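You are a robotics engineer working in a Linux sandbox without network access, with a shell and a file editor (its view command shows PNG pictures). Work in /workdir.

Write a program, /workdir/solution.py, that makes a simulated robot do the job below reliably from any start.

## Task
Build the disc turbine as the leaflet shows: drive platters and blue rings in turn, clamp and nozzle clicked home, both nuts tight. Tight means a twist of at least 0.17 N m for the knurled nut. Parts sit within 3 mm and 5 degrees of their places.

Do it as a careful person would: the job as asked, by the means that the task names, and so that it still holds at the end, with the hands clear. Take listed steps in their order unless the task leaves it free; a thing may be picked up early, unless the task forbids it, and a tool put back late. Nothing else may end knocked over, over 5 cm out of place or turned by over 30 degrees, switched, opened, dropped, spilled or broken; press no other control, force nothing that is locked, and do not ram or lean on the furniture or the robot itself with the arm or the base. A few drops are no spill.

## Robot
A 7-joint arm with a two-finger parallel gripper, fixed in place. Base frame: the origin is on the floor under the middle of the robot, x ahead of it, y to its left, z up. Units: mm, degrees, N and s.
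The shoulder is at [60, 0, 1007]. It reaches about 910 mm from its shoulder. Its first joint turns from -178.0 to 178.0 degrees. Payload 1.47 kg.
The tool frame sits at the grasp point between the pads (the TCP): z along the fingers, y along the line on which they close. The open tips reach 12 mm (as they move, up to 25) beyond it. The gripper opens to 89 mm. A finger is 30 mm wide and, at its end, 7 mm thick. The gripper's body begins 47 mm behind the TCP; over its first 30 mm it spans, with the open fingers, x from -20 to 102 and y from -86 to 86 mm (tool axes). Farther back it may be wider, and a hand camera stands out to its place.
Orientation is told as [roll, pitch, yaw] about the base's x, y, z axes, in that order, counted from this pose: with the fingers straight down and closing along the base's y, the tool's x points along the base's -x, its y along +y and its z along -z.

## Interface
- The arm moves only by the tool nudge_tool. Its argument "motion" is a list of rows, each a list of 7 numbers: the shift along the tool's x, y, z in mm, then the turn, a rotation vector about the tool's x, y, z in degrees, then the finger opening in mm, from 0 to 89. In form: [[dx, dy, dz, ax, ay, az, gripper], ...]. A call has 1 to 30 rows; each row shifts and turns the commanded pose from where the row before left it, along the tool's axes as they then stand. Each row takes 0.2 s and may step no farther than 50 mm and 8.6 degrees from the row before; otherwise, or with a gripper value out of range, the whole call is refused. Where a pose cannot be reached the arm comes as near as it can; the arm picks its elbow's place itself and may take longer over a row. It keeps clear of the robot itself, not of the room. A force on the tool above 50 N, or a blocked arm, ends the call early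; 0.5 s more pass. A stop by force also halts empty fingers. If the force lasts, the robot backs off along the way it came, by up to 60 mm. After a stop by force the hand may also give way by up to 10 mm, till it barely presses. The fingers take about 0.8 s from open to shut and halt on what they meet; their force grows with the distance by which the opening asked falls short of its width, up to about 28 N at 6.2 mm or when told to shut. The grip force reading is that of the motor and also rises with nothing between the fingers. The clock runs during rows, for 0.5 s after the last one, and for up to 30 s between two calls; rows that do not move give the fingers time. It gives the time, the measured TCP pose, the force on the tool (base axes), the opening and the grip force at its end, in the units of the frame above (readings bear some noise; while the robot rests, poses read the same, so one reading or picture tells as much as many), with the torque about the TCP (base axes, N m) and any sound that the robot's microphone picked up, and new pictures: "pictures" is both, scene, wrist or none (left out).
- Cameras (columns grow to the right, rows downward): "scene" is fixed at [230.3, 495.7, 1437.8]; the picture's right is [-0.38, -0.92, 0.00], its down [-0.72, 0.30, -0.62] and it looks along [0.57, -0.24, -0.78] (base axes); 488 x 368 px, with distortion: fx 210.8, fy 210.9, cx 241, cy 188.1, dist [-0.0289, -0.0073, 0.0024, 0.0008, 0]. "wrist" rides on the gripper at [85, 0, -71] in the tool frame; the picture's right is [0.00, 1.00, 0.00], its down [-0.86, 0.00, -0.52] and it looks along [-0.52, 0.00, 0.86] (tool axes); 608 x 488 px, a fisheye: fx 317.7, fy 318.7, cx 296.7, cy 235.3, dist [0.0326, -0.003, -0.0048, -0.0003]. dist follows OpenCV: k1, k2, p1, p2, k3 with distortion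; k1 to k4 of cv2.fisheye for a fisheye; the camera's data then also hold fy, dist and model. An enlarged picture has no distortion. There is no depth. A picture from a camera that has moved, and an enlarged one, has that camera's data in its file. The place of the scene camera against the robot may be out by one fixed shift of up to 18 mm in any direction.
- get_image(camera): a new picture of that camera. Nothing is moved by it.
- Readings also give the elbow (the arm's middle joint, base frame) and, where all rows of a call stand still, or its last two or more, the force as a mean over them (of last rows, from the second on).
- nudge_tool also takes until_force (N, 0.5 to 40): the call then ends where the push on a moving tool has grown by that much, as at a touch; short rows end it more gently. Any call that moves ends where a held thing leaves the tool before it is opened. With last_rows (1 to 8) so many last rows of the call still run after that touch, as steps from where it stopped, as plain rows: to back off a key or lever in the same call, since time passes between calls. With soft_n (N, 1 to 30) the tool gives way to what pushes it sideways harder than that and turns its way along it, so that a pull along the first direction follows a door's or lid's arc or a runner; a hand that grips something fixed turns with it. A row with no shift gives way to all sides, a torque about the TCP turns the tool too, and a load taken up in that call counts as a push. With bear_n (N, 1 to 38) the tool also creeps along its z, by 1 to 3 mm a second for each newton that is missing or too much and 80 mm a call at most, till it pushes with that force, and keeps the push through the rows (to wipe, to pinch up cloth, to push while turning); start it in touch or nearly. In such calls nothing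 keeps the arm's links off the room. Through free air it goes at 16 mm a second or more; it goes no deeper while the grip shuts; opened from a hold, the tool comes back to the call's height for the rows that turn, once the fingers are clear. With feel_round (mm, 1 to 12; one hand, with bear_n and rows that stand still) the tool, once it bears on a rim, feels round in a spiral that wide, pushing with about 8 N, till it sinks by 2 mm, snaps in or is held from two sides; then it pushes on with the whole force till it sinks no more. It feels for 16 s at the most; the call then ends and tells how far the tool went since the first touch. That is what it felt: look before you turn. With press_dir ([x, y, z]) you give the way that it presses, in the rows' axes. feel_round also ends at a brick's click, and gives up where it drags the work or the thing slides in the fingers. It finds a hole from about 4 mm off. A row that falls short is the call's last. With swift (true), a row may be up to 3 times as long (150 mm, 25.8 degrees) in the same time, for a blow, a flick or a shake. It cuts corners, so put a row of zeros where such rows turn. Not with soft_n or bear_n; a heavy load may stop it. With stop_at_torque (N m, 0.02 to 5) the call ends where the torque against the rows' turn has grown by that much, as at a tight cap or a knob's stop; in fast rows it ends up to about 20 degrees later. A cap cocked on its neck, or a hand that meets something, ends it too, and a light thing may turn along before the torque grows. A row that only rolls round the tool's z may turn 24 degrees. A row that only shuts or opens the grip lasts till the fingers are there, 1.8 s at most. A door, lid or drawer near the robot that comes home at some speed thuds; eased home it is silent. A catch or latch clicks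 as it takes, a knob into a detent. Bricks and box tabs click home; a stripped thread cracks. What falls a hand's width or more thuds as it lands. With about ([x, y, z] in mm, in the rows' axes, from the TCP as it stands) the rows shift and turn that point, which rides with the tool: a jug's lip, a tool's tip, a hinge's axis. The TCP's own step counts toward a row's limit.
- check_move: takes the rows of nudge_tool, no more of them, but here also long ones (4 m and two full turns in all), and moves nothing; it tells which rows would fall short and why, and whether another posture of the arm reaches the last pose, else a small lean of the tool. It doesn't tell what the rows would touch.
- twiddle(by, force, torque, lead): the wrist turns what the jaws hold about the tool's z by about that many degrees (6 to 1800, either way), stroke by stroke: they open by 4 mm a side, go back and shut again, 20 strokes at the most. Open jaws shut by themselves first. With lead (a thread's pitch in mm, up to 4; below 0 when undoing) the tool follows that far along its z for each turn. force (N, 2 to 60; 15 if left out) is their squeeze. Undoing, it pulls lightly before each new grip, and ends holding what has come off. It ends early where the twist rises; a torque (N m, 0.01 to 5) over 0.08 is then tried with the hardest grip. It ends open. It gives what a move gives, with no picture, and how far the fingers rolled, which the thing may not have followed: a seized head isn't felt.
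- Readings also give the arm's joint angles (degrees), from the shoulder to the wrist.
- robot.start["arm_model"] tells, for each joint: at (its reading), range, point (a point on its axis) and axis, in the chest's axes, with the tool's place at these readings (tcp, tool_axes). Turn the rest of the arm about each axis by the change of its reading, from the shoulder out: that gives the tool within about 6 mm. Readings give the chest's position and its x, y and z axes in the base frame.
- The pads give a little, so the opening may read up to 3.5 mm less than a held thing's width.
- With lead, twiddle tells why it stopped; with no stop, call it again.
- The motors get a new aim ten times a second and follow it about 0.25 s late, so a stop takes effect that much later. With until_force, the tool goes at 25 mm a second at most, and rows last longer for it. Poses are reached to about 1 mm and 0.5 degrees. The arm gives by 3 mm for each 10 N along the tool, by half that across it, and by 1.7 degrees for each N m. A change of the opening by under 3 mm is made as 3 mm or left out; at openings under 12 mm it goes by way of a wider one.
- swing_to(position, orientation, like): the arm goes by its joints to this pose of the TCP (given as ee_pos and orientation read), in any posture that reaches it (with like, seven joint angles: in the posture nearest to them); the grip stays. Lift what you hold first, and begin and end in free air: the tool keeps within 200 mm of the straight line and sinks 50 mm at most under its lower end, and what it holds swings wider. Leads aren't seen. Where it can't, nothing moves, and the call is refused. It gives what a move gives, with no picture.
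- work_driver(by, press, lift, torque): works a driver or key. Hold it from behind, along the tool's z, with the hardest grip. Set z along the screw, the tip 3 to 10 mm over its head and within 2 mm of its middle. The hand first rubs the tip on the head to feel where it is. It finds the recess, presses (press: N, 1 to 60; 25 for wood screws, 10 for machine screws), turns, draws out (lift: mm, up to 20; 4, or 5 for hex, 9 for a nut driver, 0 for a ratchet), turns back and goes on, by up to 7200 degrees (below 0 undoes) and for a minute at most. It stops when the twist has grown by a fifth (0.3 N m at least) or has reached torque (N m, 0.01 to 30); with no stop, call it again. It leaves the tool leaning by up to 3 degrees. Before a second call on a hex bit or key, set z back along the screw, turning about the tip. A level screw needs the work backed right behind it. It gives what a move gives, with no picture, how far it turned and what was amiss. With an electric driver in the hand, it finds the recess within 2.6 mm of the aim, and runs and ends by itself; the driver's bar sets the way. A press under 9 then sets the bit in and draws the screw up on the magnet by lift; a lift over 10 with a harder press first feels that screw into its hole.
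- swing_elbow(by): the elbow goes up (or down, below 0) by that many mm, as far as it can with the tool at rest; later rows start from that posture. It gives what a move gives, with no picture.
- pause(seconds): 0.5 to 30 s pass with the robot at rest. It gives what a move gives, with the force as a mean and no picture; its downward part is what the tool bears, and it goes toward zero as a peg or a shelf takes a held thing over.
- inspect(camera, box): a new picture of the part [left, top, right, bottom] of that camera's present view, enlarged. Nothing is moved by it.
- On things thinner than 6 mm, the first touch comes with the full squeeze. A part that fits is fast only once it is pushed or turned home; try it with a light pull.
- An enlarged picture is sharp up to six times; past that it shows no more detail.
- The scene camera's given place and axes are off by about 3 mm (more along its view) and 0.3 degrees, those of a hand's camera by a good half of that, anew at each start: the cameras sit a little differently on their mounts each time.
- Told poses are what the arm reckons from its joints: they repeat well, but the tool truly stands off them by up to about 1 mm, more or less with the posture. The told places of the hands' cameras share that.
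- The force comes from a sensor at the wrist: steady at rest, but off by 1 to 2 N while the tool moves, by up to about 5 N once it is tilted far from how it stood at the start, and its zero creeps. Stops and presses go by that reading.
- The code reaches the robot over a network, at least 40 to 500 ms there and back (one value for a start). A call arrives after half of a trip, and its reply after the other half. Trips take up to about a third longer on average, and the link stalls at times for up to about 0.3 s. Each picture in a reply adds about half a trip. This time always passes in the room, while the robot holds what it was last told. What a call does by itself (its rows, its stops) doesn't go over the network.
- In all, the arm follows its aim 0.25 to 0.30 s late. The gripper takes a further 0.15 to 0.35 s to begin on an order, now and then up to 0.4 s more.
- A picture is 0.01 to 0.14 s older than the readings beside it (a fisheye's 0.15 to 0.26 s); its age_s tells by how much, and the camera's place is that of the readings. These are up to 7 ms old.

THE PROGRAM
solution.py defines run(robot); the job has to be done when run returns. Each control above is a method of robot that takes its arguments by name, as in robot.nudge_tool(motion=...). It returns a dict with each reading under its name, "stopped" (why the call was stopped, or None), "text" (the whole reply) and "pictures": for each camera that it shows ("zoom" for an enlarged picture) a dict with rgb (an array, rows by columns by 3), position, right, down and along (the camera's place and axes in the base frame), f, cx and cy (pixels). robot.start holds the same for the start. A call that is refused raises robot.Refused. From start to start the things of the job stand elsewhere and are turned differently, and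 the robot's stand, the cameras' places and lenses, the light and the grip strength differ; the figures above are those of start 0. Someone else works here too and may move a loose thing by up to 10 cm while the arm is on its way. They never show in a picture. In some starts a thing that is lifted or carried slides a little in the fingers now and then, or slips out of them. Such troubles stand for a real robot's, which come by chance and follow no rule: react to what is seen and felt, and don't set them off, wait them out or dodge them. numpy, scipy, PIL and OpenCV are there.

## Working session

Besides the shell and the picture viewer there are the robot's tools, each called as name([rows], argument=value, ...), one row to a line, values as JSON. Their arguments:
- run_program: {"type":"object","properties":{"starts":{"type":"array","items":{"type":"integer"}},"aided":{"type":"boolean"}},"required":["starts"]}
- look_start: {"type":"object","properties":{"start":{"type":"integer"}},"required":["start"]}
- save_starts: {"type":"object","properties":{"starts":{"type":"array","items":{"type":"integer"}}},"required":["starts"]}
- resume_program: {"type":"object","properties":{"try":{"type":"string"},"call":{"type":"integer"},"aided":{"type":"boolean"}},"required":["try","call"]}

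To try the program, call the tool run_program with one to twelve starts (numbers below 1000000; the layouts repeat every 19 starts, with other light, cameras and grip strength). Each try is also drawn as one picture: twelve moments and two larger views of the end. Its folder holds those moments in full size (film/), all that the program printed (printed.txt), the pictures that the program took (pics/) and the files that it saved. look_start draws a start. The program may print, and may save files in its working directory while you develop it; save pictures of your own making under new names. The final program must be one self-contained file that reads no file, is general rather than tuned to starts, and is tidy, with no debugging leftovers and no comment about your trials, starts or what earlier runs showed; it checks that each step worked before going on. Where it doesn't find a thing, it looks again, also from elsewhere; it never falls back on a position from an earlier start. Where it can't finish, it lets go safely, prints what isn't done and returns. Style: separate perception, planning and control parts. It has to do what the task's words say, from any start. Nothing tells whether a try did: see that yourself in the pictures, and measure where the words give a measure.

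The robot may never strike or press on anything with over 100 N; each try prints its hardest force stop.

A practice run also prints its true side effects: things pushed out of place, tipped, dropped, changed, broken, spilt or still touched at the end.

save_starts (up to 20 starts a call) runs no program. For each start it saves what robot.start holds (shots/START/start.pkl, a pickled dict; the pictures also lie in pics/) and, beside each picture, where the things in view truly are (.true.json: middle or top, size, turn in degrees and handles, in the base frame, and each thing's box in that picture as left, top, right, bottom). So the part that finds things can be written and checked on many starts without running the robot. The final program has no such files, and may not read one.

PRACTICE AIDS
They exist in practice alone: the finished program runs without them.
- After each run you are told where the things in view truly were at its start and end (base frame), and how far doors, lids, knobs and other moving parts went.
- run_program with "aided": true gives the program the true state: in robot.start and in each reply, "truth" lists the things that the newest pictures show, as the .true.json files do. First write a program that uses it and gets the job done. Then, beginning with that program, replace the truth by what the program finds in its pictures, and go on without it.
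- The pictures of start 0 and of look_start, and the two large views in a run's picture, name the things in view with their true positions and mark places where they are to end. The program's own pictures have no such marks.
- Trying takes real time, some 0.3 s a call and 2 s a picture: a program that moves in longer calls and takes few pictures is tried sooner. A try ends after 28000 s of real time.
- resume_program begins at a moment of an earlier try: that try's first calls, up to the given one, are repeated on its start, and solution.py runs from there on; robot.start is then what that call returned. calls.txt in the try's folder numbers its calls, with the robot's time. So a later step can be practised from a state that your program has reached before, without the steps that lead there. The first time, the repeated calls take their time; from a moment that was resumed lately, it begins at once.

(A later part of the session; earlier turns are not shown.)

View /workdir/pics/allscene.png

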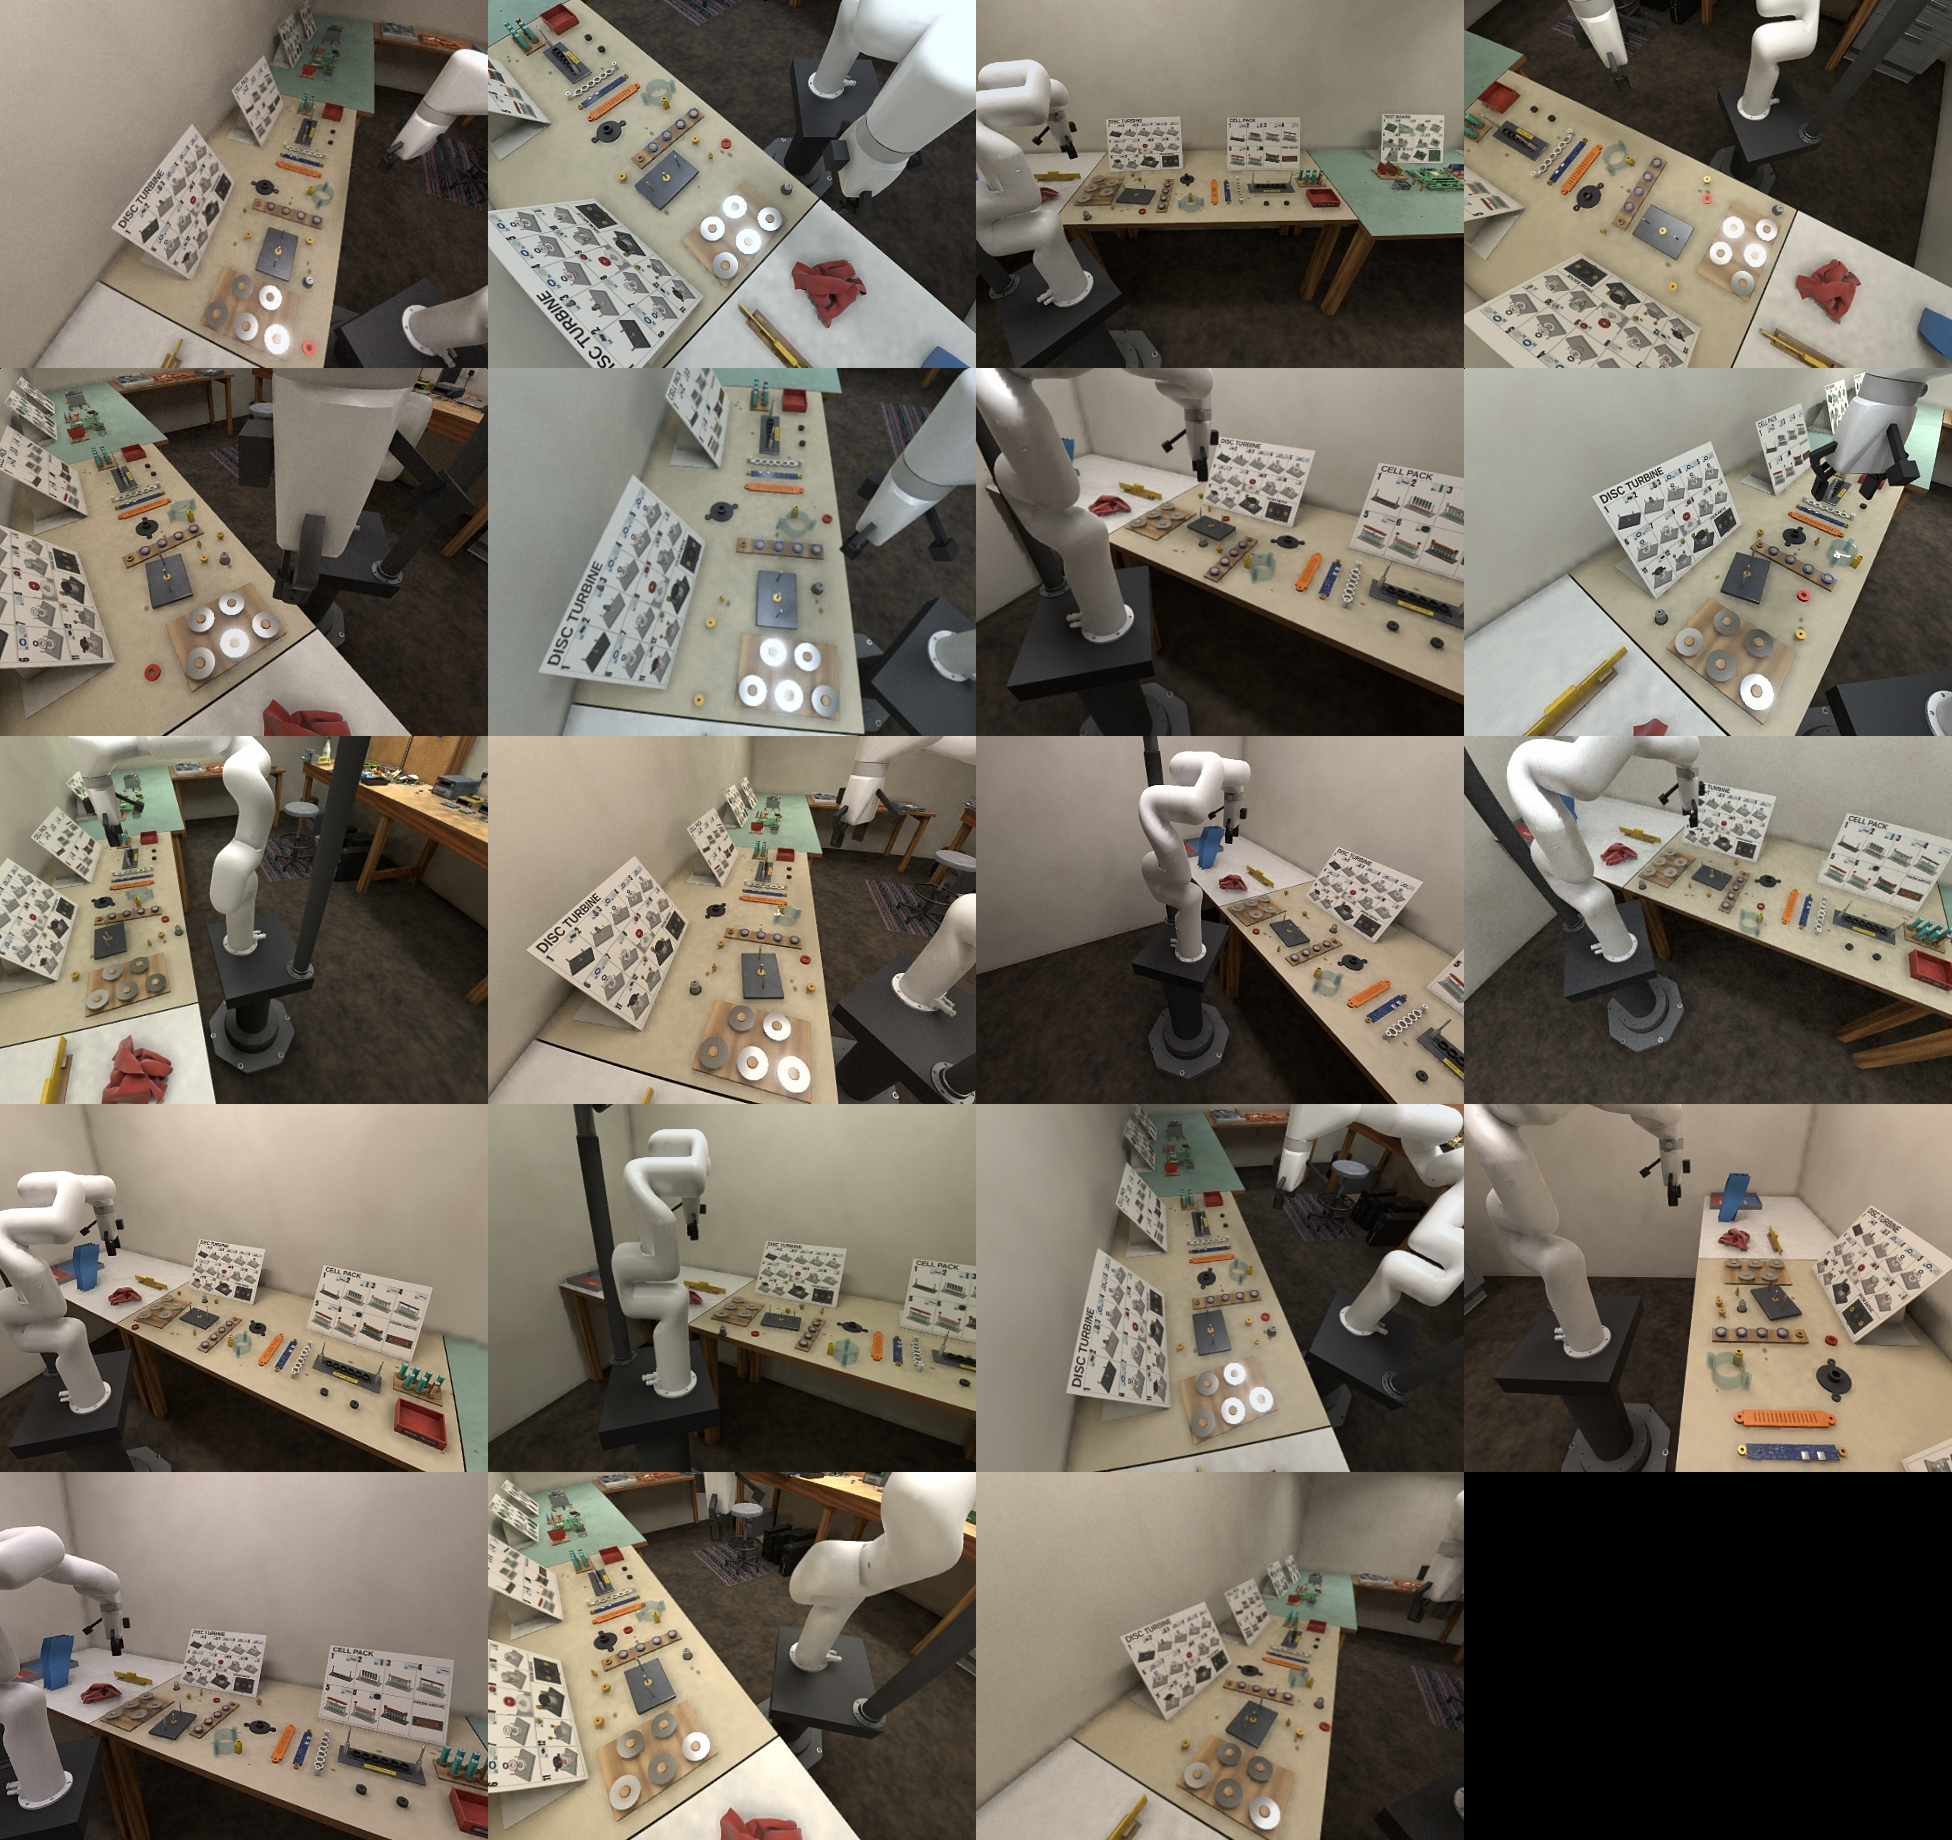

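```bash
cd /workdir; mkdir -p dev; cat > dev/base.py <<'E'
import numpy as np, cv2, pickle, json
from PIL import Image
from scipy.spatial.transform import Rotation as Rot
R0=np.diag([-1.,1.,-1.])
def rpy2R(o): return Rot.from_euler('xyz',o,degrees=True).as_matrix()@R0
def R2rpy(R): return Rot.from_matrix(R@R0.T).as_euler('xyz',degrees=True)
class Arm:
    def __init__(s,robot):
        s.r=robot; s.last=robot.start; s.g=89.
    @property
    def p(s): return np.array(s.last['ee_pos'],float)
    @property
    def R(s): return rpy2R(s.last['orientation'])
    def rows(s,p,R,step=45,astep=8,g=None):
        p0,Ra=s.p,s.R
        rv=Rot.from_matrix(Ra.T@R).as_rotvec()
        n=int(max(1,np.ceil(np.linalg.norm(p-p0)/step),np.ceil(np.degrees(np.linalg.norm(rv))/astep)))
        out=[]
        for i in range(n):
            Ri=Ra@Rot.from_rotvec(rv*i/n).as_matrix()
            out.append([*map(float,Ri.T@(p-p0)/n),*map(float,np.degrees(rv/n)),float(s.g)])
        return out
    def go(s,p,R=None,step=45,**kw):
        p=np.array(p,float); R=s.R if R is None else R
        rows=s.rows(p,R,step)
        for i in range(0,len(rows),30):
            s.last=s.r.nudge_tool(motion=rows[i:i+30],**kw)
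            if s.last['stopped']: print('STOP',s.last['stopped']); break
        return s.last
    def grip(s,g,**kw):
        s.g=g; s.last=s.r.nudge_tool(motion=[[0,0,0,0,0,0,g]],**kw); return s.last
def save(name,pic):
    Image.fromarray(pic['rgb']).save(name+'.png'); pickle.dump(pic,open(name+'.pkl','wb'))
E
cat > dev/e1.py <<'E'
def run(robot):
    a=Arm(robot)
    print(robot.start.get('truth'))
    print([m for m in dir(robot) if not m.startswith('_')])
    r=a.go([520,360,1030],rpy2R([0,-15,47]),pictures='both')
    print(r['text']); print(r.keys())
    save('w0',r['pictures']['wrist'])
    r=robot.inspect(camera='wrist',box=[150,100,450,350]); print(r['text']); print(r.keys()); save('z0',r['pictures']['zoom'])
    print({k:(v if k!='rgb' else v.shape) for k,v in r['pictures']['zoom'].items()})
E
cat dev/base.py dev/e1.py > solution.py
python3 -c "
import numpy as np,json
c=json.load(open('start0/pics/000_scene.json'))
for u,v in [(196,277),(237,180)]:
    d=np.array(c['along'])+np.array(c['right'])*(u-c['cx'])/c['f']+np.array(c['down'])*(v-c['cy'])/c['f']
    p=np.array(c['position']);print(p+d*(740-p[2])/d[2])
"
```

```text
[463.57482258 553.67724508 740.        ]
[789.49807583 284.23948775 740.        ]
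```

run_program(starts=[0], aided=true)

```text
start 0: the program ran to its end; ended at 4 s after 2 calls; force stops 0; side effects: none; picture: runs/003_start0/film.png
truly, at the start (base frame, mm): turbine base middle [422.0, 277.0, 779.0], turned 137.0 degrees; rotor hub middle [302.0, 236.0, 759.0], turned 17.0 degrees; drive platter middle [211.0, 396.0, 762.0], turned -42.0 degrees; spacer ring middle [472.0, 88.0, 760.0], turned -43.0 degrees; drive platter middle [308.0, 366.0, 762.0], turned -42.0 degrees; spacer ring middle [511.0, 131.0, 760.0], turned -43.0 degrees; drive platter middle [269.0, 459.0, 762.0], turned -42.0 degrees; spacer ring middle [550.0, 173.0, 760.0], turned -43.0 degrees; drive platter middle [366.0, 429.0, 762.0], turned -42.0 degrees; spacer ring middle [590.0, 216.0, 760.0], turned -43.0 degrees; drive platter middle [327.0, 523.0, 762.0], turned -42.0 degrees; turbine casing middle [564.0, 10.0, 762.0], turned 130.0 degrees; turbine cover middle [693.0, 190.0, 751.0], turned -138.0 degrees; platter clamp middle [160.0, 325.0, 745.0], turned 163.0 degrees; air nozzle middle [613.0, 315.0, 756.0], turned 18.0 degrees; knurled nut middle [415.0, 157.0, 750.0], turned 125.0 degrees
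truly, at the end (base frame, mm): turbine base middle [422.0, 277.0, 779.0], turned 137.0 degrees; rotor hub middle [302.0, 236.0, 759.0], turned 17.0 degrees; drive platter middle [211.0, 396.0, 762.0], turned -42.0 degrees; spacer ring middle [472.0, 88.0, 760.0], turned -43.0 degrees; drive platter middle [308.0, 366.0, 762.0], turned -42.0 degrees; spacer ring middle [511.0, 131.0, 760.0], turned -43.0 degrees; drive platter middle [269.0, 459.0, 762.0], turned -42.0 degrees; spacer ring middle [550.0, 173.0, 760.0], turned -43.0 degrees; drive platter middle [366.0, 429.0, 762.0], turned -42.0 degrees; spacer ring middle [590.0, 216.0, 760.0], turned -43.0 degrees; drive platter middle [327.0, 523.0, 762.0], turned -42.0 degrees; turbine casing middle [564.0, 10.0, 762.0], turned 130.0 degrees; turbine cover middle [693.0, 190.0, 751.0], turned -138.0 degrees; platter clamp middle [160.0, 325.0, 745.0], turned 163.0 degrees; air nozzle middle [613.0, 315.0, 756.0], turned 18.0 degrees; knurled nut middle [415.0, 157.0, 750.0], turned 125.0 degrees
.0]}, {'name': 'drive platter', 'centre': [269.0, 459.0, 762.0], 'size': [65.0, 65.0, 2.0], 'yaw': -42.0, 'tilt': 0, 'foot_top_z': [761.0, 763.0]}, {'name': 'spacer ring', 'centre': [550.0, 173.0, 760.0], 'size': [34.0, 34.0, 4.0], 'yaw': -43.0, 'tilt': 0, 'foot_top_z': [758.0, 762.0]}, {'name': 'drive platter', 'centre': [366.0, 429.0, 762.0], 'size': [65.0, 65.0, 2.0], 'yaw': -42.0, 'tilt': 0, 'foot_top_z': [761.0, 763.0]}, {'name': 'spacer ring', 'centre': [590.0, 216.0, 760.0], 'size': [34.0, 34.0, 4.0], 'yaw': -43.0, 'tilt': 0, 'foot_top_z': [758.0, 762.0]}, {'name': 'drive platter', 'centre': [327.0, 523.0, 762.0], 'size': [65.0, 65.0, 2.0], 'yaw': -42.0, 'tilt': 0, 'foot_top_z': [761.0, 763.0]}, {'name': 'turbine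 casing', 'centre': [564.0, 10.0, 762.0], 'size': [122.0, 99.0, 45.0], 'yaw': 130.0, 'tilt': 0, 'foot_top_z': [740.0, 785.0]}, {'name': 'turbine cover', 'centre': [693.0, 190.0, 751.0], 'size': [124.0, 80.0, 22.0], 'yaw': -138.0, 'tilt': 0, 'foot_top_z': [740.0, 762.0]}, {'name': 'platter clamp', 'centre': [160.0, 325.0, 745.0], 'size': [33.0, 33.0, 9.0], 'yaw': 163.0, 'tilt': 0, 'foot_top_z': [740.0, 749.0]}, {'name': 'air nozzle', 'centre': [613.0, 315.0, 756.0], 'size': [16.0, 14.0, 32.0], 'yaw': 18.0, 'tilt': 0, 'foot_top_z': [740.0, 772.0]}, {'name': 'knurled nut', 'centre': [415.0, 157.0, 750.0], 'size': [23.0, 23.0, 21.0], 'yaw': 125.0, 'tilt': 0, 'foot_top_z': [740.0, 761.0]}]
['Refused', 'start']
time_s: 3.4
ee_pos: [519.8, 359.4, 1029.7]
orientation: [-0.2, -15.0, 47.0]
wrist_force: [0.2, 0.7, 0.3]
ft_torque: [-0.1, 0.06, -0.01]
width: 88.8
grip_force: 0.1
joint angles: [151.2, -35.9, -94.8, 97.8, -40.7, 66.5, -163.7]
elbow: [239.1, -37.9, 1242.1]
joints allow a turn about the tool's z of: [350.0, -20.0]
chest position: [-0.3, -0.0, 1007.1]
chest axes: [[1.0, 0.0, 0.0], [0.0, 1.0, 0.0], [0.0, 0.0, 1.0]]
dict_keys(['stopped', 'text', 'time_s', 'ee_pos', 'orientation', 'wrist_force', 'ft_torque', 'width', 'grip_force', 'joint angles', 'elbow', "joints allow a turn about the tool's z of", 'chest position', 'chest axes', 'truth', 'pictures'])
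1.77 times; it has an f, cx and cy of its own
dict_keys(['stopped', 'text', '1.77 times; it has an f, cx and cy of its own', 'truth', 'pictures'])
{'position': array([ 451.2,  285.9, 1075.5]), 'right': array([-0.7295,  0.6839, -0.004 ]), 'down': array([0.4724, 0.5082, 0.7201]), 'along': array([ 0.4945,  0.5235, -0.6938]), 'f': 563.7, 'cx': 296.0, 'cy': 326.9, 'age_s': 0.225, 'rgb': (608, 608, 3)}
```

```bash
cd /workdir; ls -R runs/003_start0; cat runs/003_start0/calls.txt
```

```text
runs/003_start0:
calls.txt
film
film.png
pics
printed.txt
solution.py
w0.pkl
w0.png
z0.pkl
z0.png

runs/003_start0/film:
00_0s.png
01_0s.png
02_0s.png
03_3s.png
04_3s.png
05_3s.png
06_3s.png
07_3s.png
08_3s.png
09_4s.png
10_4s.png
11_4s.png

runs/003_start0/pics:
000_scene.json
000_scene.png
000_wrist.json
000_wrist.png
001_scene.json
001_scene.png
001_wrist.json
001_wrist.png
002_zoom.json
002_zoom.png
1 3.4 s nudge_tool
2 3.8 s inspect
```

View /workdir/runs/003_start0/film.png

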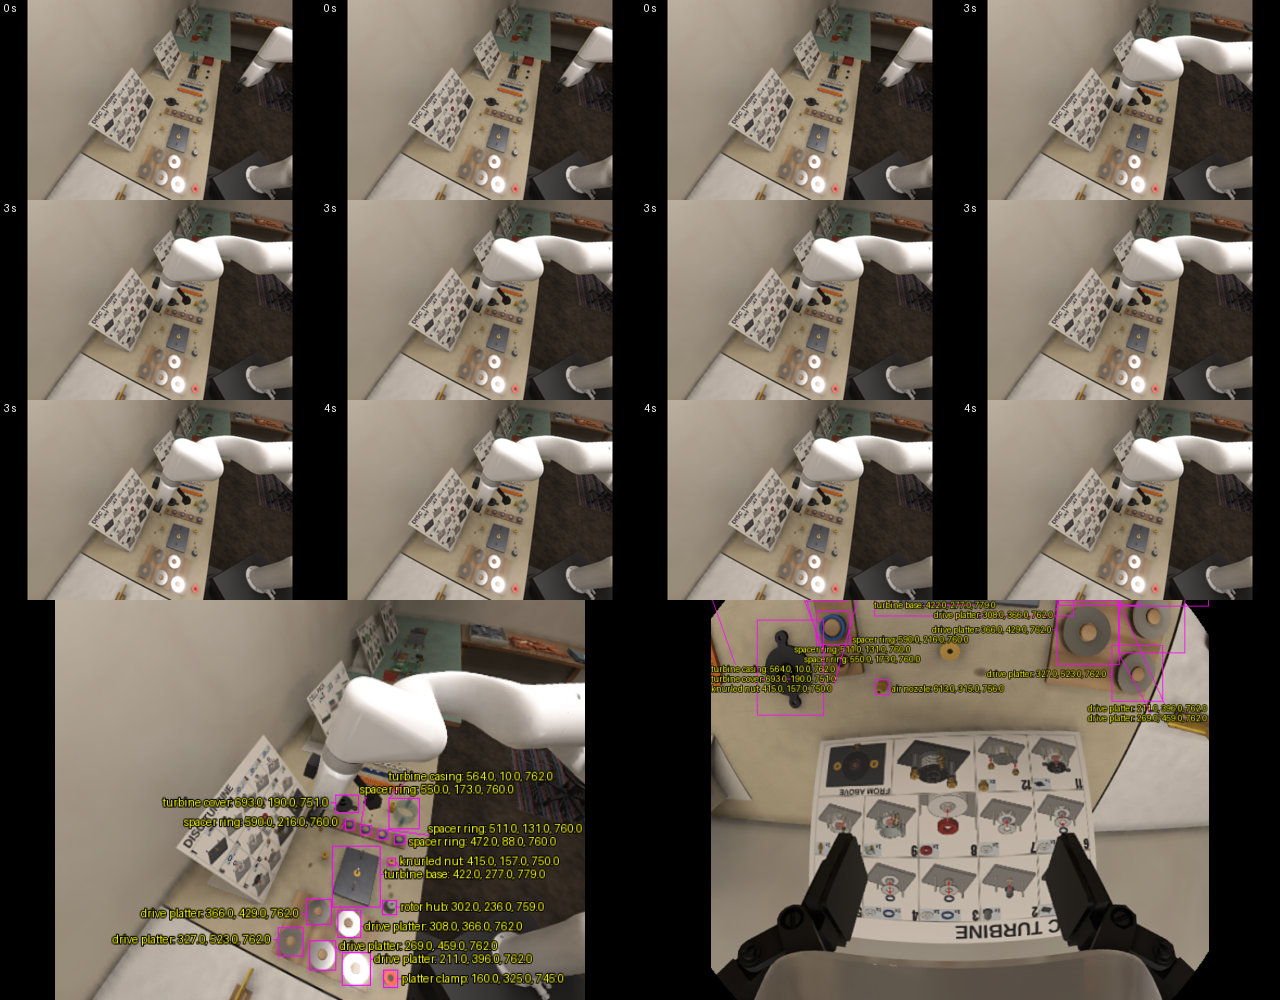

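```bash
cd /workdir; cat >> dev/base.py <<'E'
def project(pic,P):
    P=np.atleast_2d(np.asarray(P,float))-pic['position']
    x,y,z=P@pic['right'],P@pic['down'],P@pic['along']
    fy=pic.get('fy',pic['f'])
    if pic.get('model')=='fisheye':
        r=np.hypot(x,y)+1e-9; th=np.arctan2(r,z); k=pic['dist']
        td=th*(1+k[0]*th**2+k[1]*th**4+k[2]*th**6+k[3]*th**8)
        return np.c_[pic['cx']+pic['f']*td*x/r,pic['cy']+fy*td*y/r]
    return np.c_[pic['cx']+pic['f']*x/z,pic['cy']+fy*y/z]
def zoom(robot,pic,P,half):
    u,v=project(pic,P)[0]
    h=half/np.linalg.norm(np.array(P)-pic['position'])*pic['f']
    r=robot.inspect(camera='wrist',box=[int(u-h),int(v-h),int(u+h),int(v+h)])
    print(r['text'])
    return r['pictures']['zoom']
E
cat > dev/e1.py <<'E'
def run(robot):
    a=Arm(robot)
    r=a.go([540,390,1060],rpy2R([0,-32,47]),pictures='wrist')
    save('w0',r['pictures']['wrist'])
    k=0
    for v in (60,170):
        for u in (110,230,350):
            r=robot.inspect(camera='wrist',box=[u,v,u+150,v+150]); save('z%d'%k,r['pictures']['zoom']);k+=1
    T=robot.start['truth']
    seen=set()
    for t in T:
        n=t['name'].split()[-1]
        if n in seen: continue
        seen.add(n)
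        c=np.array(t['centre']); half=max(t['size'])*.7+6
        az=np.degrees(np.arctan2(c[1],c[0]-60))
        for j,(pitch,dist) in enumerate(((0,150),(-35,200))):
            R=rpy2R([0,pitch,az+20])
            # camera straight above for j=0, or oblique
            d=np.array([0,0,-1.]) if j==0 else R@np.array([-.42,0,.91])
            cam=c-d*(dist+(60 if n=='base' else 0))
            p=cam-R@np.array([85,0,-71.])
            if j==0: a.go([p[0],p[1],930],R)
            r=a.go(p,R,pictures='wrist')
            w=r['pictures']['wrist']; save(f'{n}_w{j}',w)
            save(f'{n}_z{j}',zoom(robot,w,c,half))
        a.go([a.p[0],a.p[1],930])
E
cat dev/base.py dev/e1.py > solution.py
```

```text
(no output)
```

run_program(starts=[0], aided=true)

```text
start 0: the program crashed; ended at 8 s after 10 calls; force stops 0; side effects: none; picture: runs/004_start0/film.png
truly, at the start (base frame, mm): turbine base middle [422.0, 277.0, 779.0], turned 137.0 degrees; rotor hub middle [302.0, 236.0, 759.0], turned 17.0 degrees; drive platter middle [211.0, 396.0, 762.0], turned -42.0 degrees; spacer ring middle [472.0, 88.0, 760.0], turned -43.0 degrees; drive platter middle [308.0, 366.0, 762.0], turned -42.0 degrees; spacer ring middle [511.0, 131.0, 760.0], turned -43.0 degrees; drive platter middle [269.0, 459.0, 762.0], turned -42.0 degrees; spacer ring middle [550.0, 173.0, 760.0], turned -43.0 degrees; drive platter middle [366.0, 429.0, 762.0], turned -42.0 degrees; spacer ring middle [590.0, 216.0, 760.0], turned -43.0 degrees; drive platter middle [327.0, 523.0, 762.0], turned -42.0 degrees; turbine casing middle [564.0, 10.0, 762.0], turned 130.0 degrees; turbine cover middle [693.0, 190.0, 751.0], turned -138.0 degrees; platter clamp middle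 [160.0, 325.0, 745.0], turned 163.0 degrees; air nozzle middle [613.0, 315.0, 756.0], turned 18.0 degrees; knurled nut middle [415.0, 157.0, 750.0], turned 125.0 degrees
truly, at the end (base frame, mm): turbine base middle [422.0, 277.0, 779.0], turned 137.0 degrees; rotor hub middle [302.0, 236.0, 759.0], turned 17.0 degrees; drive platter middle [211.0, 396.0, 762.0], turned -42.0 degrees; spacer ring middle [472.0, 88.0, 760.0], turned -43.0 degrees; drive platter middle [308.0, 366.0, 762.0], turned -42.0 degrees; spacer ring middle [511.0, 131.0, 760.0], turned -43.0 degrees; drive platter middle [269.0, 459.0, 762.0], turned -42.0 degrees; spacer ring middle [550.0, 173.0, 760.0], turned -43.0 degrees; drive platter middle [366.0, 429.0, 762.0], turned -42.0 degrees; spacer ring middle [590.0, 216.0, 760.0], turned -43.0 degrees; drive platter middle [327.0, 523.0, 762.0], turned -42.0 degrees; turbine casing middle [564.0, 10.0, 762.0], turned 130.0 degrees; turbine cover middle [693.0, 190.0, 751.0], turned -138.0 degrees; platter clamp middle [160.0, 325.0, 745.0], turned 163.0 degrees; air nozzle middle [613.0, 315.0, 756.0], turned 18.0 degrees; knurled nut middle [415.0, 157.0, 750.0], turned 125.0 degrees
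Traceback (most recent call last):
  File "solution.py", line 74, in run
    save(f'{n}_z{j}',zoom(robot,w,c,half))
                     ~~~~^^^^^^^^^^^^^^^^
  File "solution.py", line 46, in zoom
    r=robot.inspect(camera='wrist',box=[int(u-h),int(v-h),int(u+h),int(v+h)])
Refused: -119 is not a number from 0 to 488
```

```bash
cd /workdir; cat > dev/mont.py <<'E'
import sys
from PIL import Image, ImageDraw
# usage: mont.py out cols size rot files...
out,cols,size,rot=sys.argv[1],int(sys.argv[2]),int(sys.argv[3]),int(sys.argv[4]); fs=sys.argv[5:]
ims=[Image.open(f).convert('RGB').rotate(rot) for f in fs]
ims=[i.resize((size,int(size*i.height/i.width)),Image.LANCZOS) for i in ims]
h=max(i.height for i in ims); rows=(len(ims)+cols-1)//cols
W=Image.new('RGB',(size*cols,h*rows))
for k,(i,f) in enumerate(zip(ims,fs)):
    ImageDraw.Draw(i).text((3,3),'/'.join(f.split('/')[-2:]),fill=(255,0,255))
    W.paste(i,(size*(k%cols),h*(k//cols)))
W.save(out)
E
cd runs/004_start0; python3 ../../dev/mont.py ../../pics/m.png 3 608 180 z5.png z4.png z3.png z2.png z1.png z0.png w0.png
```

```text
(no output)
```

View /workdir/pics/m.png

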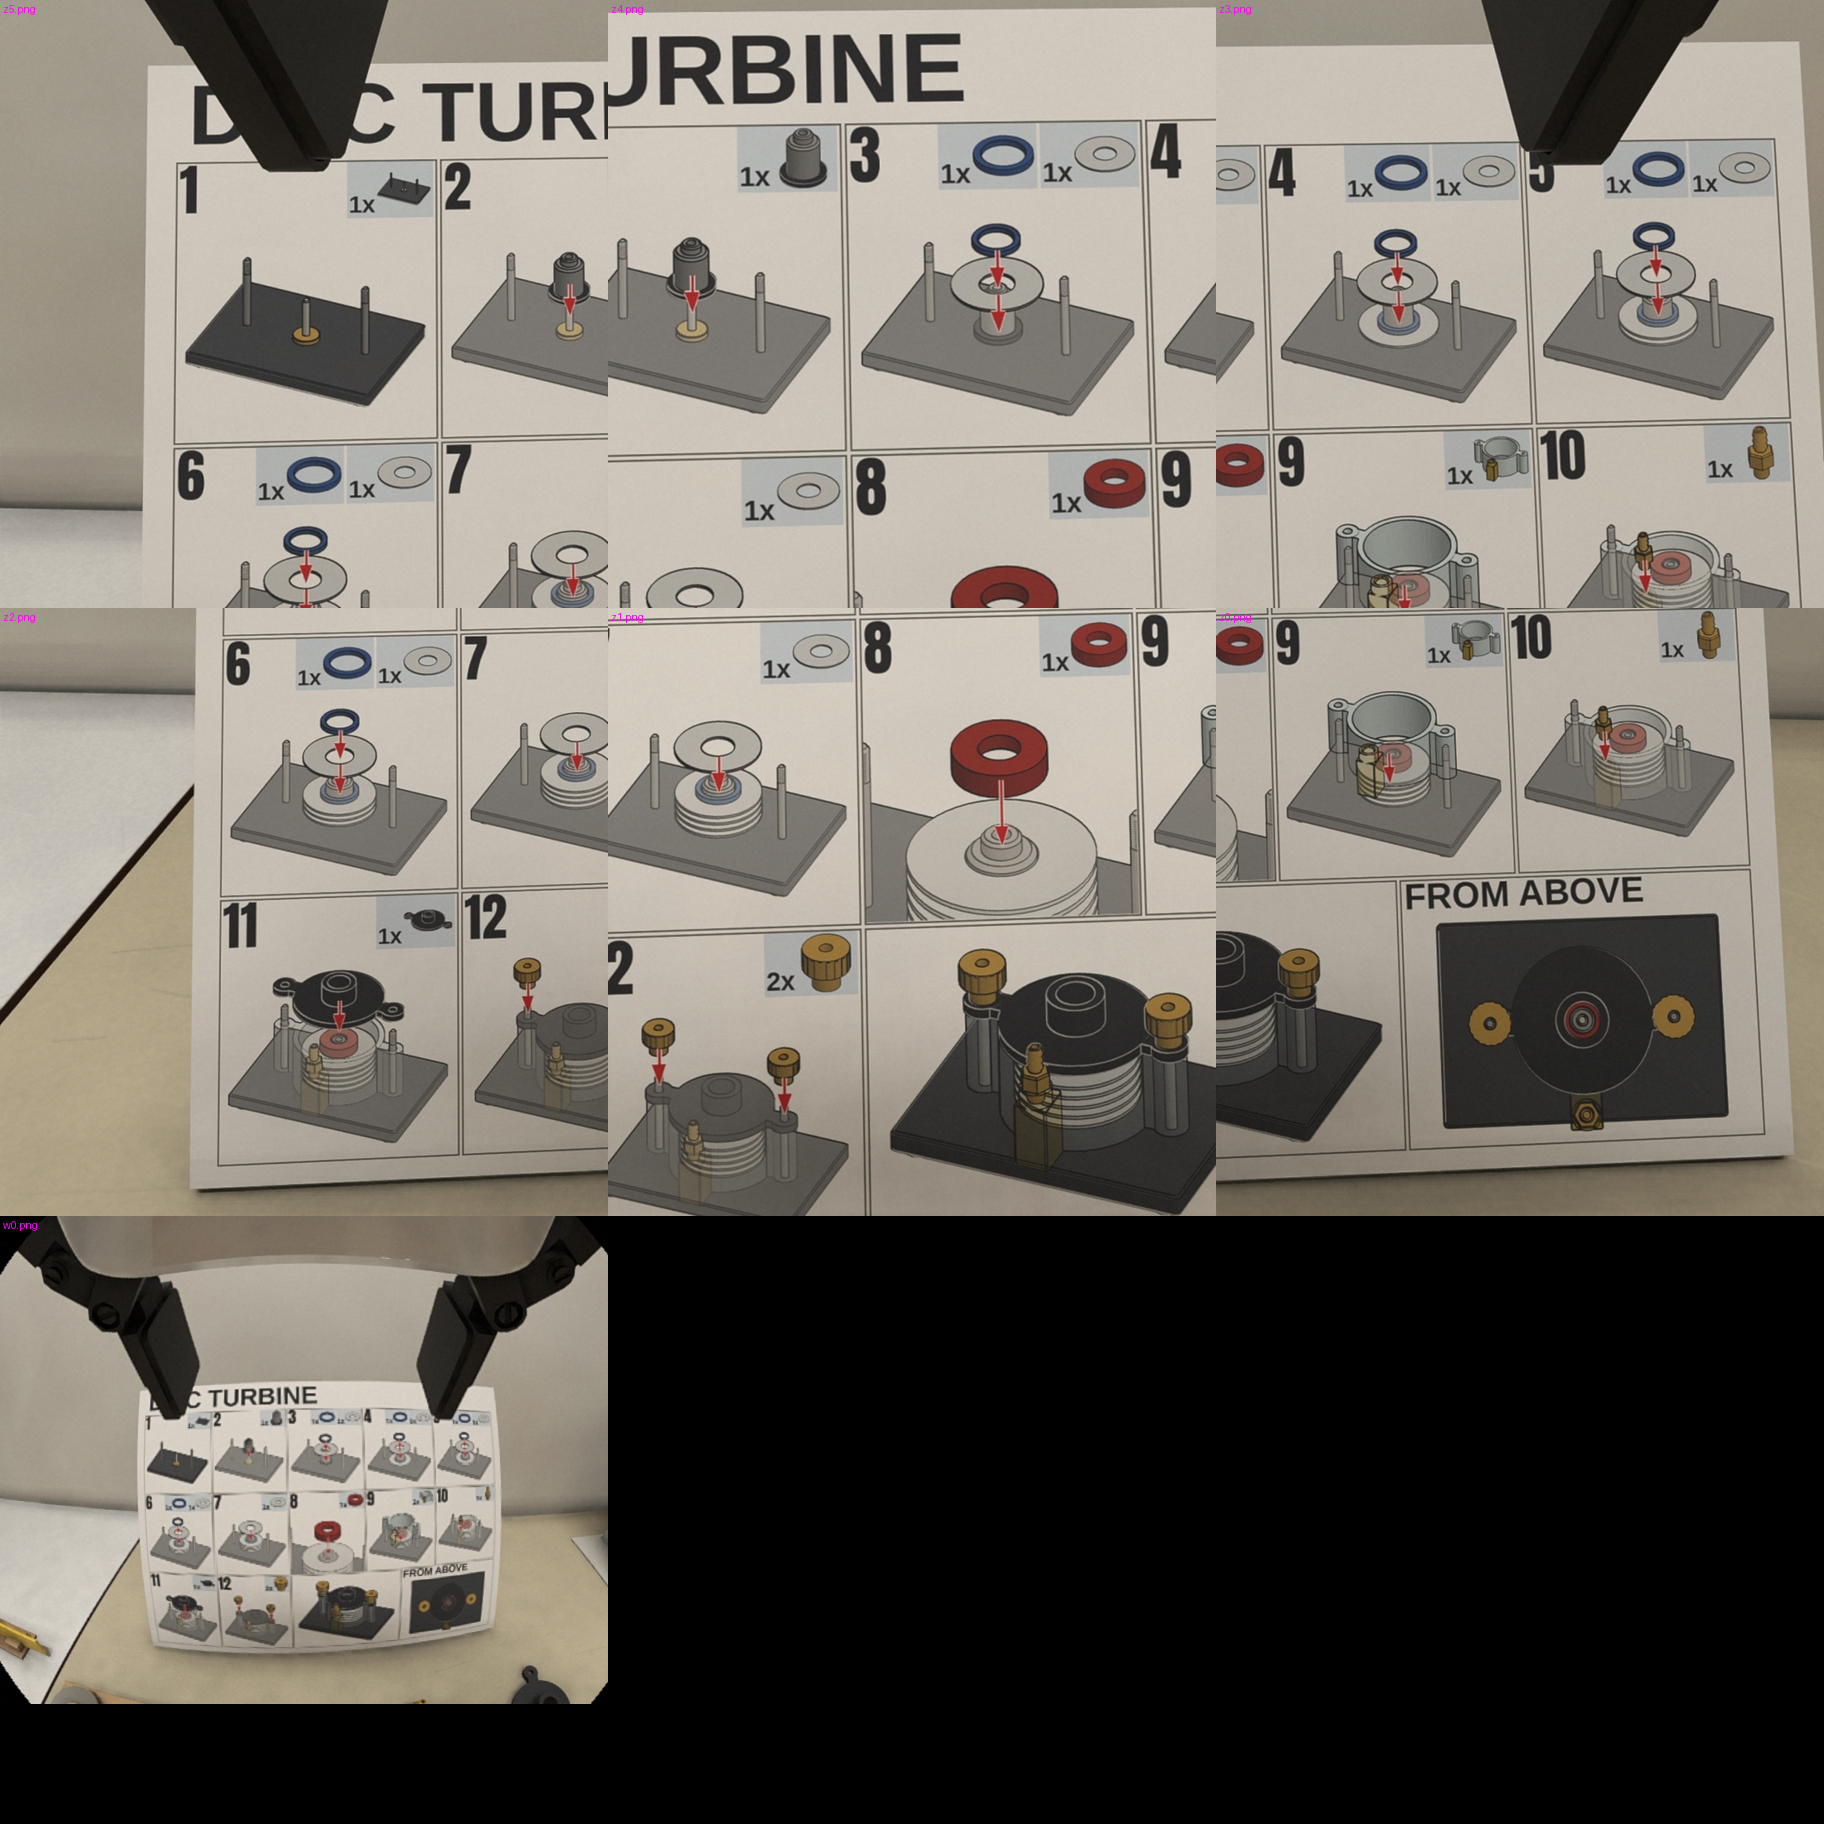

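```bash
cd /workdir; python3 - <<'E'
s=open('dev/base.py').read()
s=s.replace("box=[int(u-h),int(v-h),int(u+h),int(v+h)])","box=[max(0,int(u-h)),max(0,int(v-h)),min(608,int(u+h)),min(488,int(v+h))])")
open('dev/base.py','w').write(s)
E
cat > dev/e1.py <<'E'
def run(robot):
    a=Arm(robot)
    T=robot.start['truth']
    seen=set()
    T=T+[dict(name='rack',centre=[629,259,755],size=[50])]
    for t in T:
        n=t['name'].split()[-1]
        if n in seen: continue
        seen.add(n)
        c=np.array(t['centre']); half=max(t['size'])*.6+6
        az=np.degrees(np.arctan2(c[1],c[0]-60))
        for j,(pitch,dist) in enumerate(((22,180),(-38,220))):
            R=rpy2R([0,pitch,az+(30 if j==0 else 12)])
            d=np.array([0,0,-1.]) if j==0 else R@np.array([-.42,0,.91])
            cam=c-d*(dist+(60 if n=='base' else 0))
            p=cam-R@np.array([85,0,-71.])
            a.go([p[0],p[1],930],R)
            r=a.go(p,R,pictures='wrist')
            print(n,j,p,r['ee_pos'],r['orientation'],r['joint angles'])
            w=r['pictures']['wrist']; save(f'{n}_w{j}',w)
            save(f'{n}_z{j}',zoom(robot,w,c,half))
            a.go([a.p[0],a.p[1],930])
E
sed -i 's/az+(30 if j==0 else 12)/az-(30 if j==0 else 20)/' dev/e1.py
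cat dev/base.py dev/e1.py > solution.py
```

```text
(no output)
```

run_program(starts=[0], aided=true)

```text
start 0: the program ran to its end; ended at 102 s after 80 calls; force stops 0; side effects: none; picture: runs/005_start0/film.png
truly, at the start (base frame, mm): turbine base middle [422.0, 277.0, 779.0], turned 137.0 degrees; rotor hub middle [302.0, 236.0, 759.0], turned 17.0 degrees; drive platter middle [211.0, 396.0, 762.0], turned -42.0 degrees; spacer ring middle [472.0, 88.0, 760.0], turned -43.0 degrees; drive platter middle [308.0, 366.0, 762.0], turned -42.0 degrees; spacer ring middle [511.0, 131.0, 760.0], turned -43.0 degrees; drive platter middle [269.0, 459.0, 762.0], turned -42.0 degrees; spacer ring middle [550.0, 173.0, 760.0], turned -43.0 degrees; drive platter middle [366.0, 429.0, 762.0], turned -42.0 degrees; spacer ring middle [590.0, 216.0, 760.0], turned -43.0 degrees; drive platter middle [327.0, 523.0, 762.0], turned -42.0 degrees; turbine casing middle [564.0, 10.0, 762.0], turned 130.0 degrees; turbine cover middle [693.0, 190.0, 751.0], turned -138.0 degrees; platter clamp middle [160.0, 325.0, 745.0], turned 163.0 degrees; air nozzle middle [613.0, 315.0, 756.0], turned 18.0 degrees; knurled nut middle [415.0, 157.0, 750.0], turned 125.0 degrees
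truly, at the end (base frame, mm): turbine base middle [422.0, 277.0, 779.0], turned 137.0 degrees; rotor hub middle [302.0, 236.0, 759.0], turned 17.0 degrees; drive platter middle [211.0, 396.0, 762.0], turned -42.0 degrees; spacer ring middle [472.0, 88.0, 760.0], turned -43.0 degrees; drive platter middle [308.0, 366.0, 762.0], turned -42.0 degrees; spacer ring middle [511.0, 131.0, 760.0], turned -43.0 degrees; drive platter middle [269.0, 459.0, 762.0], turned -42.0 degrees; spacer ring middle [550.0, 173.0, 760.0], turned -43.0 degrees; drive platter middle [366.0, 429.0, 762.0], turned -42.0 degrees; spacer ring middle [590.0, 216.0, 760.0], turned -43.0 degrees; drive platter middle [327.0, 523.0, 762.0], turned -42.0 degrees; turbine casing middle [564.0, 10.0, 762.0], turned 130.0 degrees; turbine cover middle [693.0, 190.0, 751.0], turned -138.0 degrees; platter clamp middle [160.0, 325.0, 745.0], turned 163.0 degrees; air nozzle middle [613.0, 315.0, 756.0], turned 18.0 degrees; knurled nut middle [415.0, 157.0, 750.0], turned 125.0 degrees
4.9, -68.2, -95.0, 101.8, -50.0, 91.7, -119.1]
6.25 times; it has an f, cx and cy of its own
ring 1 [387.44438914  99.79810476 857.25509445] [387.2, 100.4, 857.3] [0.0, -38.0, -8.0] [83.5, -60.7, -65.3, 170.2, -102.7, 65.8, -80.2]
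7.14 times; it has an f, cx and cy of its own
casing 0 [609.72726064 -15.20463114 844.32838589] [610.0, -16.1, 844.4] [0.0, 22.0, -29.0] [131.2, -71.0, -100.4, 76.8, -51.2, 97.6, -125.3]
1.79 times; it has an f, cx and cy of its own
casing 1 [483.21052291  37.60266283 859.25509445] [482.9, 36.9, 858.7] [-0.2, -38.2, -18.7] [88.0, -51.2, -78.0, 154.5, -105.7, 59.9, -79.3]
2.37 times; it has an f, cx and cy of its own
cover 0 [743.81471493 177.99497843 833.32838589] [695.4, 151.3, 926.5] [-0.6, 10.9, -14.7] [175.0, -72.8, -94.9, 30.5, -69.9, 110.8, -137.1]
2.87 times; it has an f, cx and cy of its own
cover 1 [607.76617811 194.90328556 848.25509445] [608.4, 195.4, 848.5] [0.0, -38.2, -3.3] [131.9, -64.1, -96.1, 124.1, -111.9, 65.9, -89.7]
2.32 times; it has an f, cx and cy of its own
clamp 0 [198.25036508 360.54103779 827.32838589] [197.4, 360.1, 826.8] [0.0, 22.2, 42.7] [170.7, -65.7, -92.0, 121.7, -49.5, 85.4, -116.6]
6.40 times; it has an f, cx and cy of its own
clamp 1 [108.49803036 256.90893064 842.25509445] [108.5, 256.7, 913.2] [-0.1, -38.1, 53.2] [146.3, -99.6, -41.8, 181.2, -80.2, 99.3, -92.3]
7.14 times; it has an f, cx and cy of its own
nozzle 0 [665.21267615 314.69627977 838.32838589] [593.7, 305.6, 929.1] [3.1, 14.4, 6.6] [175.1, -72.0, -90.4, 54.1, -62.2, 108.0, -132.6]
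7.14 times; it has an f, cx and cy of its own
nozzle 1 [528.83747814 300.66415271 853.25509445] [528.6, 301.5, 853.7] [-0.2, -38.3, 9.8] [141.0, -62.5, -93.6, 129.3, -111.2, 66.4, -88.0]
7.14 times; it has an f, cx and cy of its own
nut 0 [466.91380123 151.413137   832.32838589] [465.8, 151.8, 832.0] [0.0, 22.2, -6.0] [130.5, -74.3, -90.3, 109.7, -55.1, 93.8, -114.8]
7.14 times; it has an f, cx and cy of its own
nut 1 [329.81868601 151.25627726 847.25509445] [330.2, 151.3, 847.5] [0.0, -37.9, 3.7] [91.9, -70.9, -65.9, 177.1, -104.8, 73.1, -82.2]
7.14 times; it has an f, cx and cy of its own
rack 0 [680.97092814 253.97223469 837.32838589] [639.2, 241.5, 925.7] [0.6, 14.9, -4.4] [175.3, -72.1, -93.4, 43.2, -63.7, 110.8, -133.0]
6.91 times; it has an f, cx and cy of its own
rack 1 [543.88544295 252.33976115 852.25509445] [542.8, 252.7, 852.0] [0.1, -37.9, 4.4] [133.9, -64.7, -91.9, 131.8, -112.0, 68.6, -88.0]
5.67 times; it has an f, cx and cy of its own
```

```bash
cd /workdir/runs/005_start0; python3 ../../dev/mont.py ../../pics/m.png 4 490 180 base_z?.png hub_z?.png platter_z?.png ring_z?.png casing_z?.png cover_z?.png;  python3 ../../dev/mont.py ../../pics/m2.png 4 490 180 clamp_z?.png nozzle_z?.png nut_z?.png rack_z?.png
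```

```text
(no output)
```

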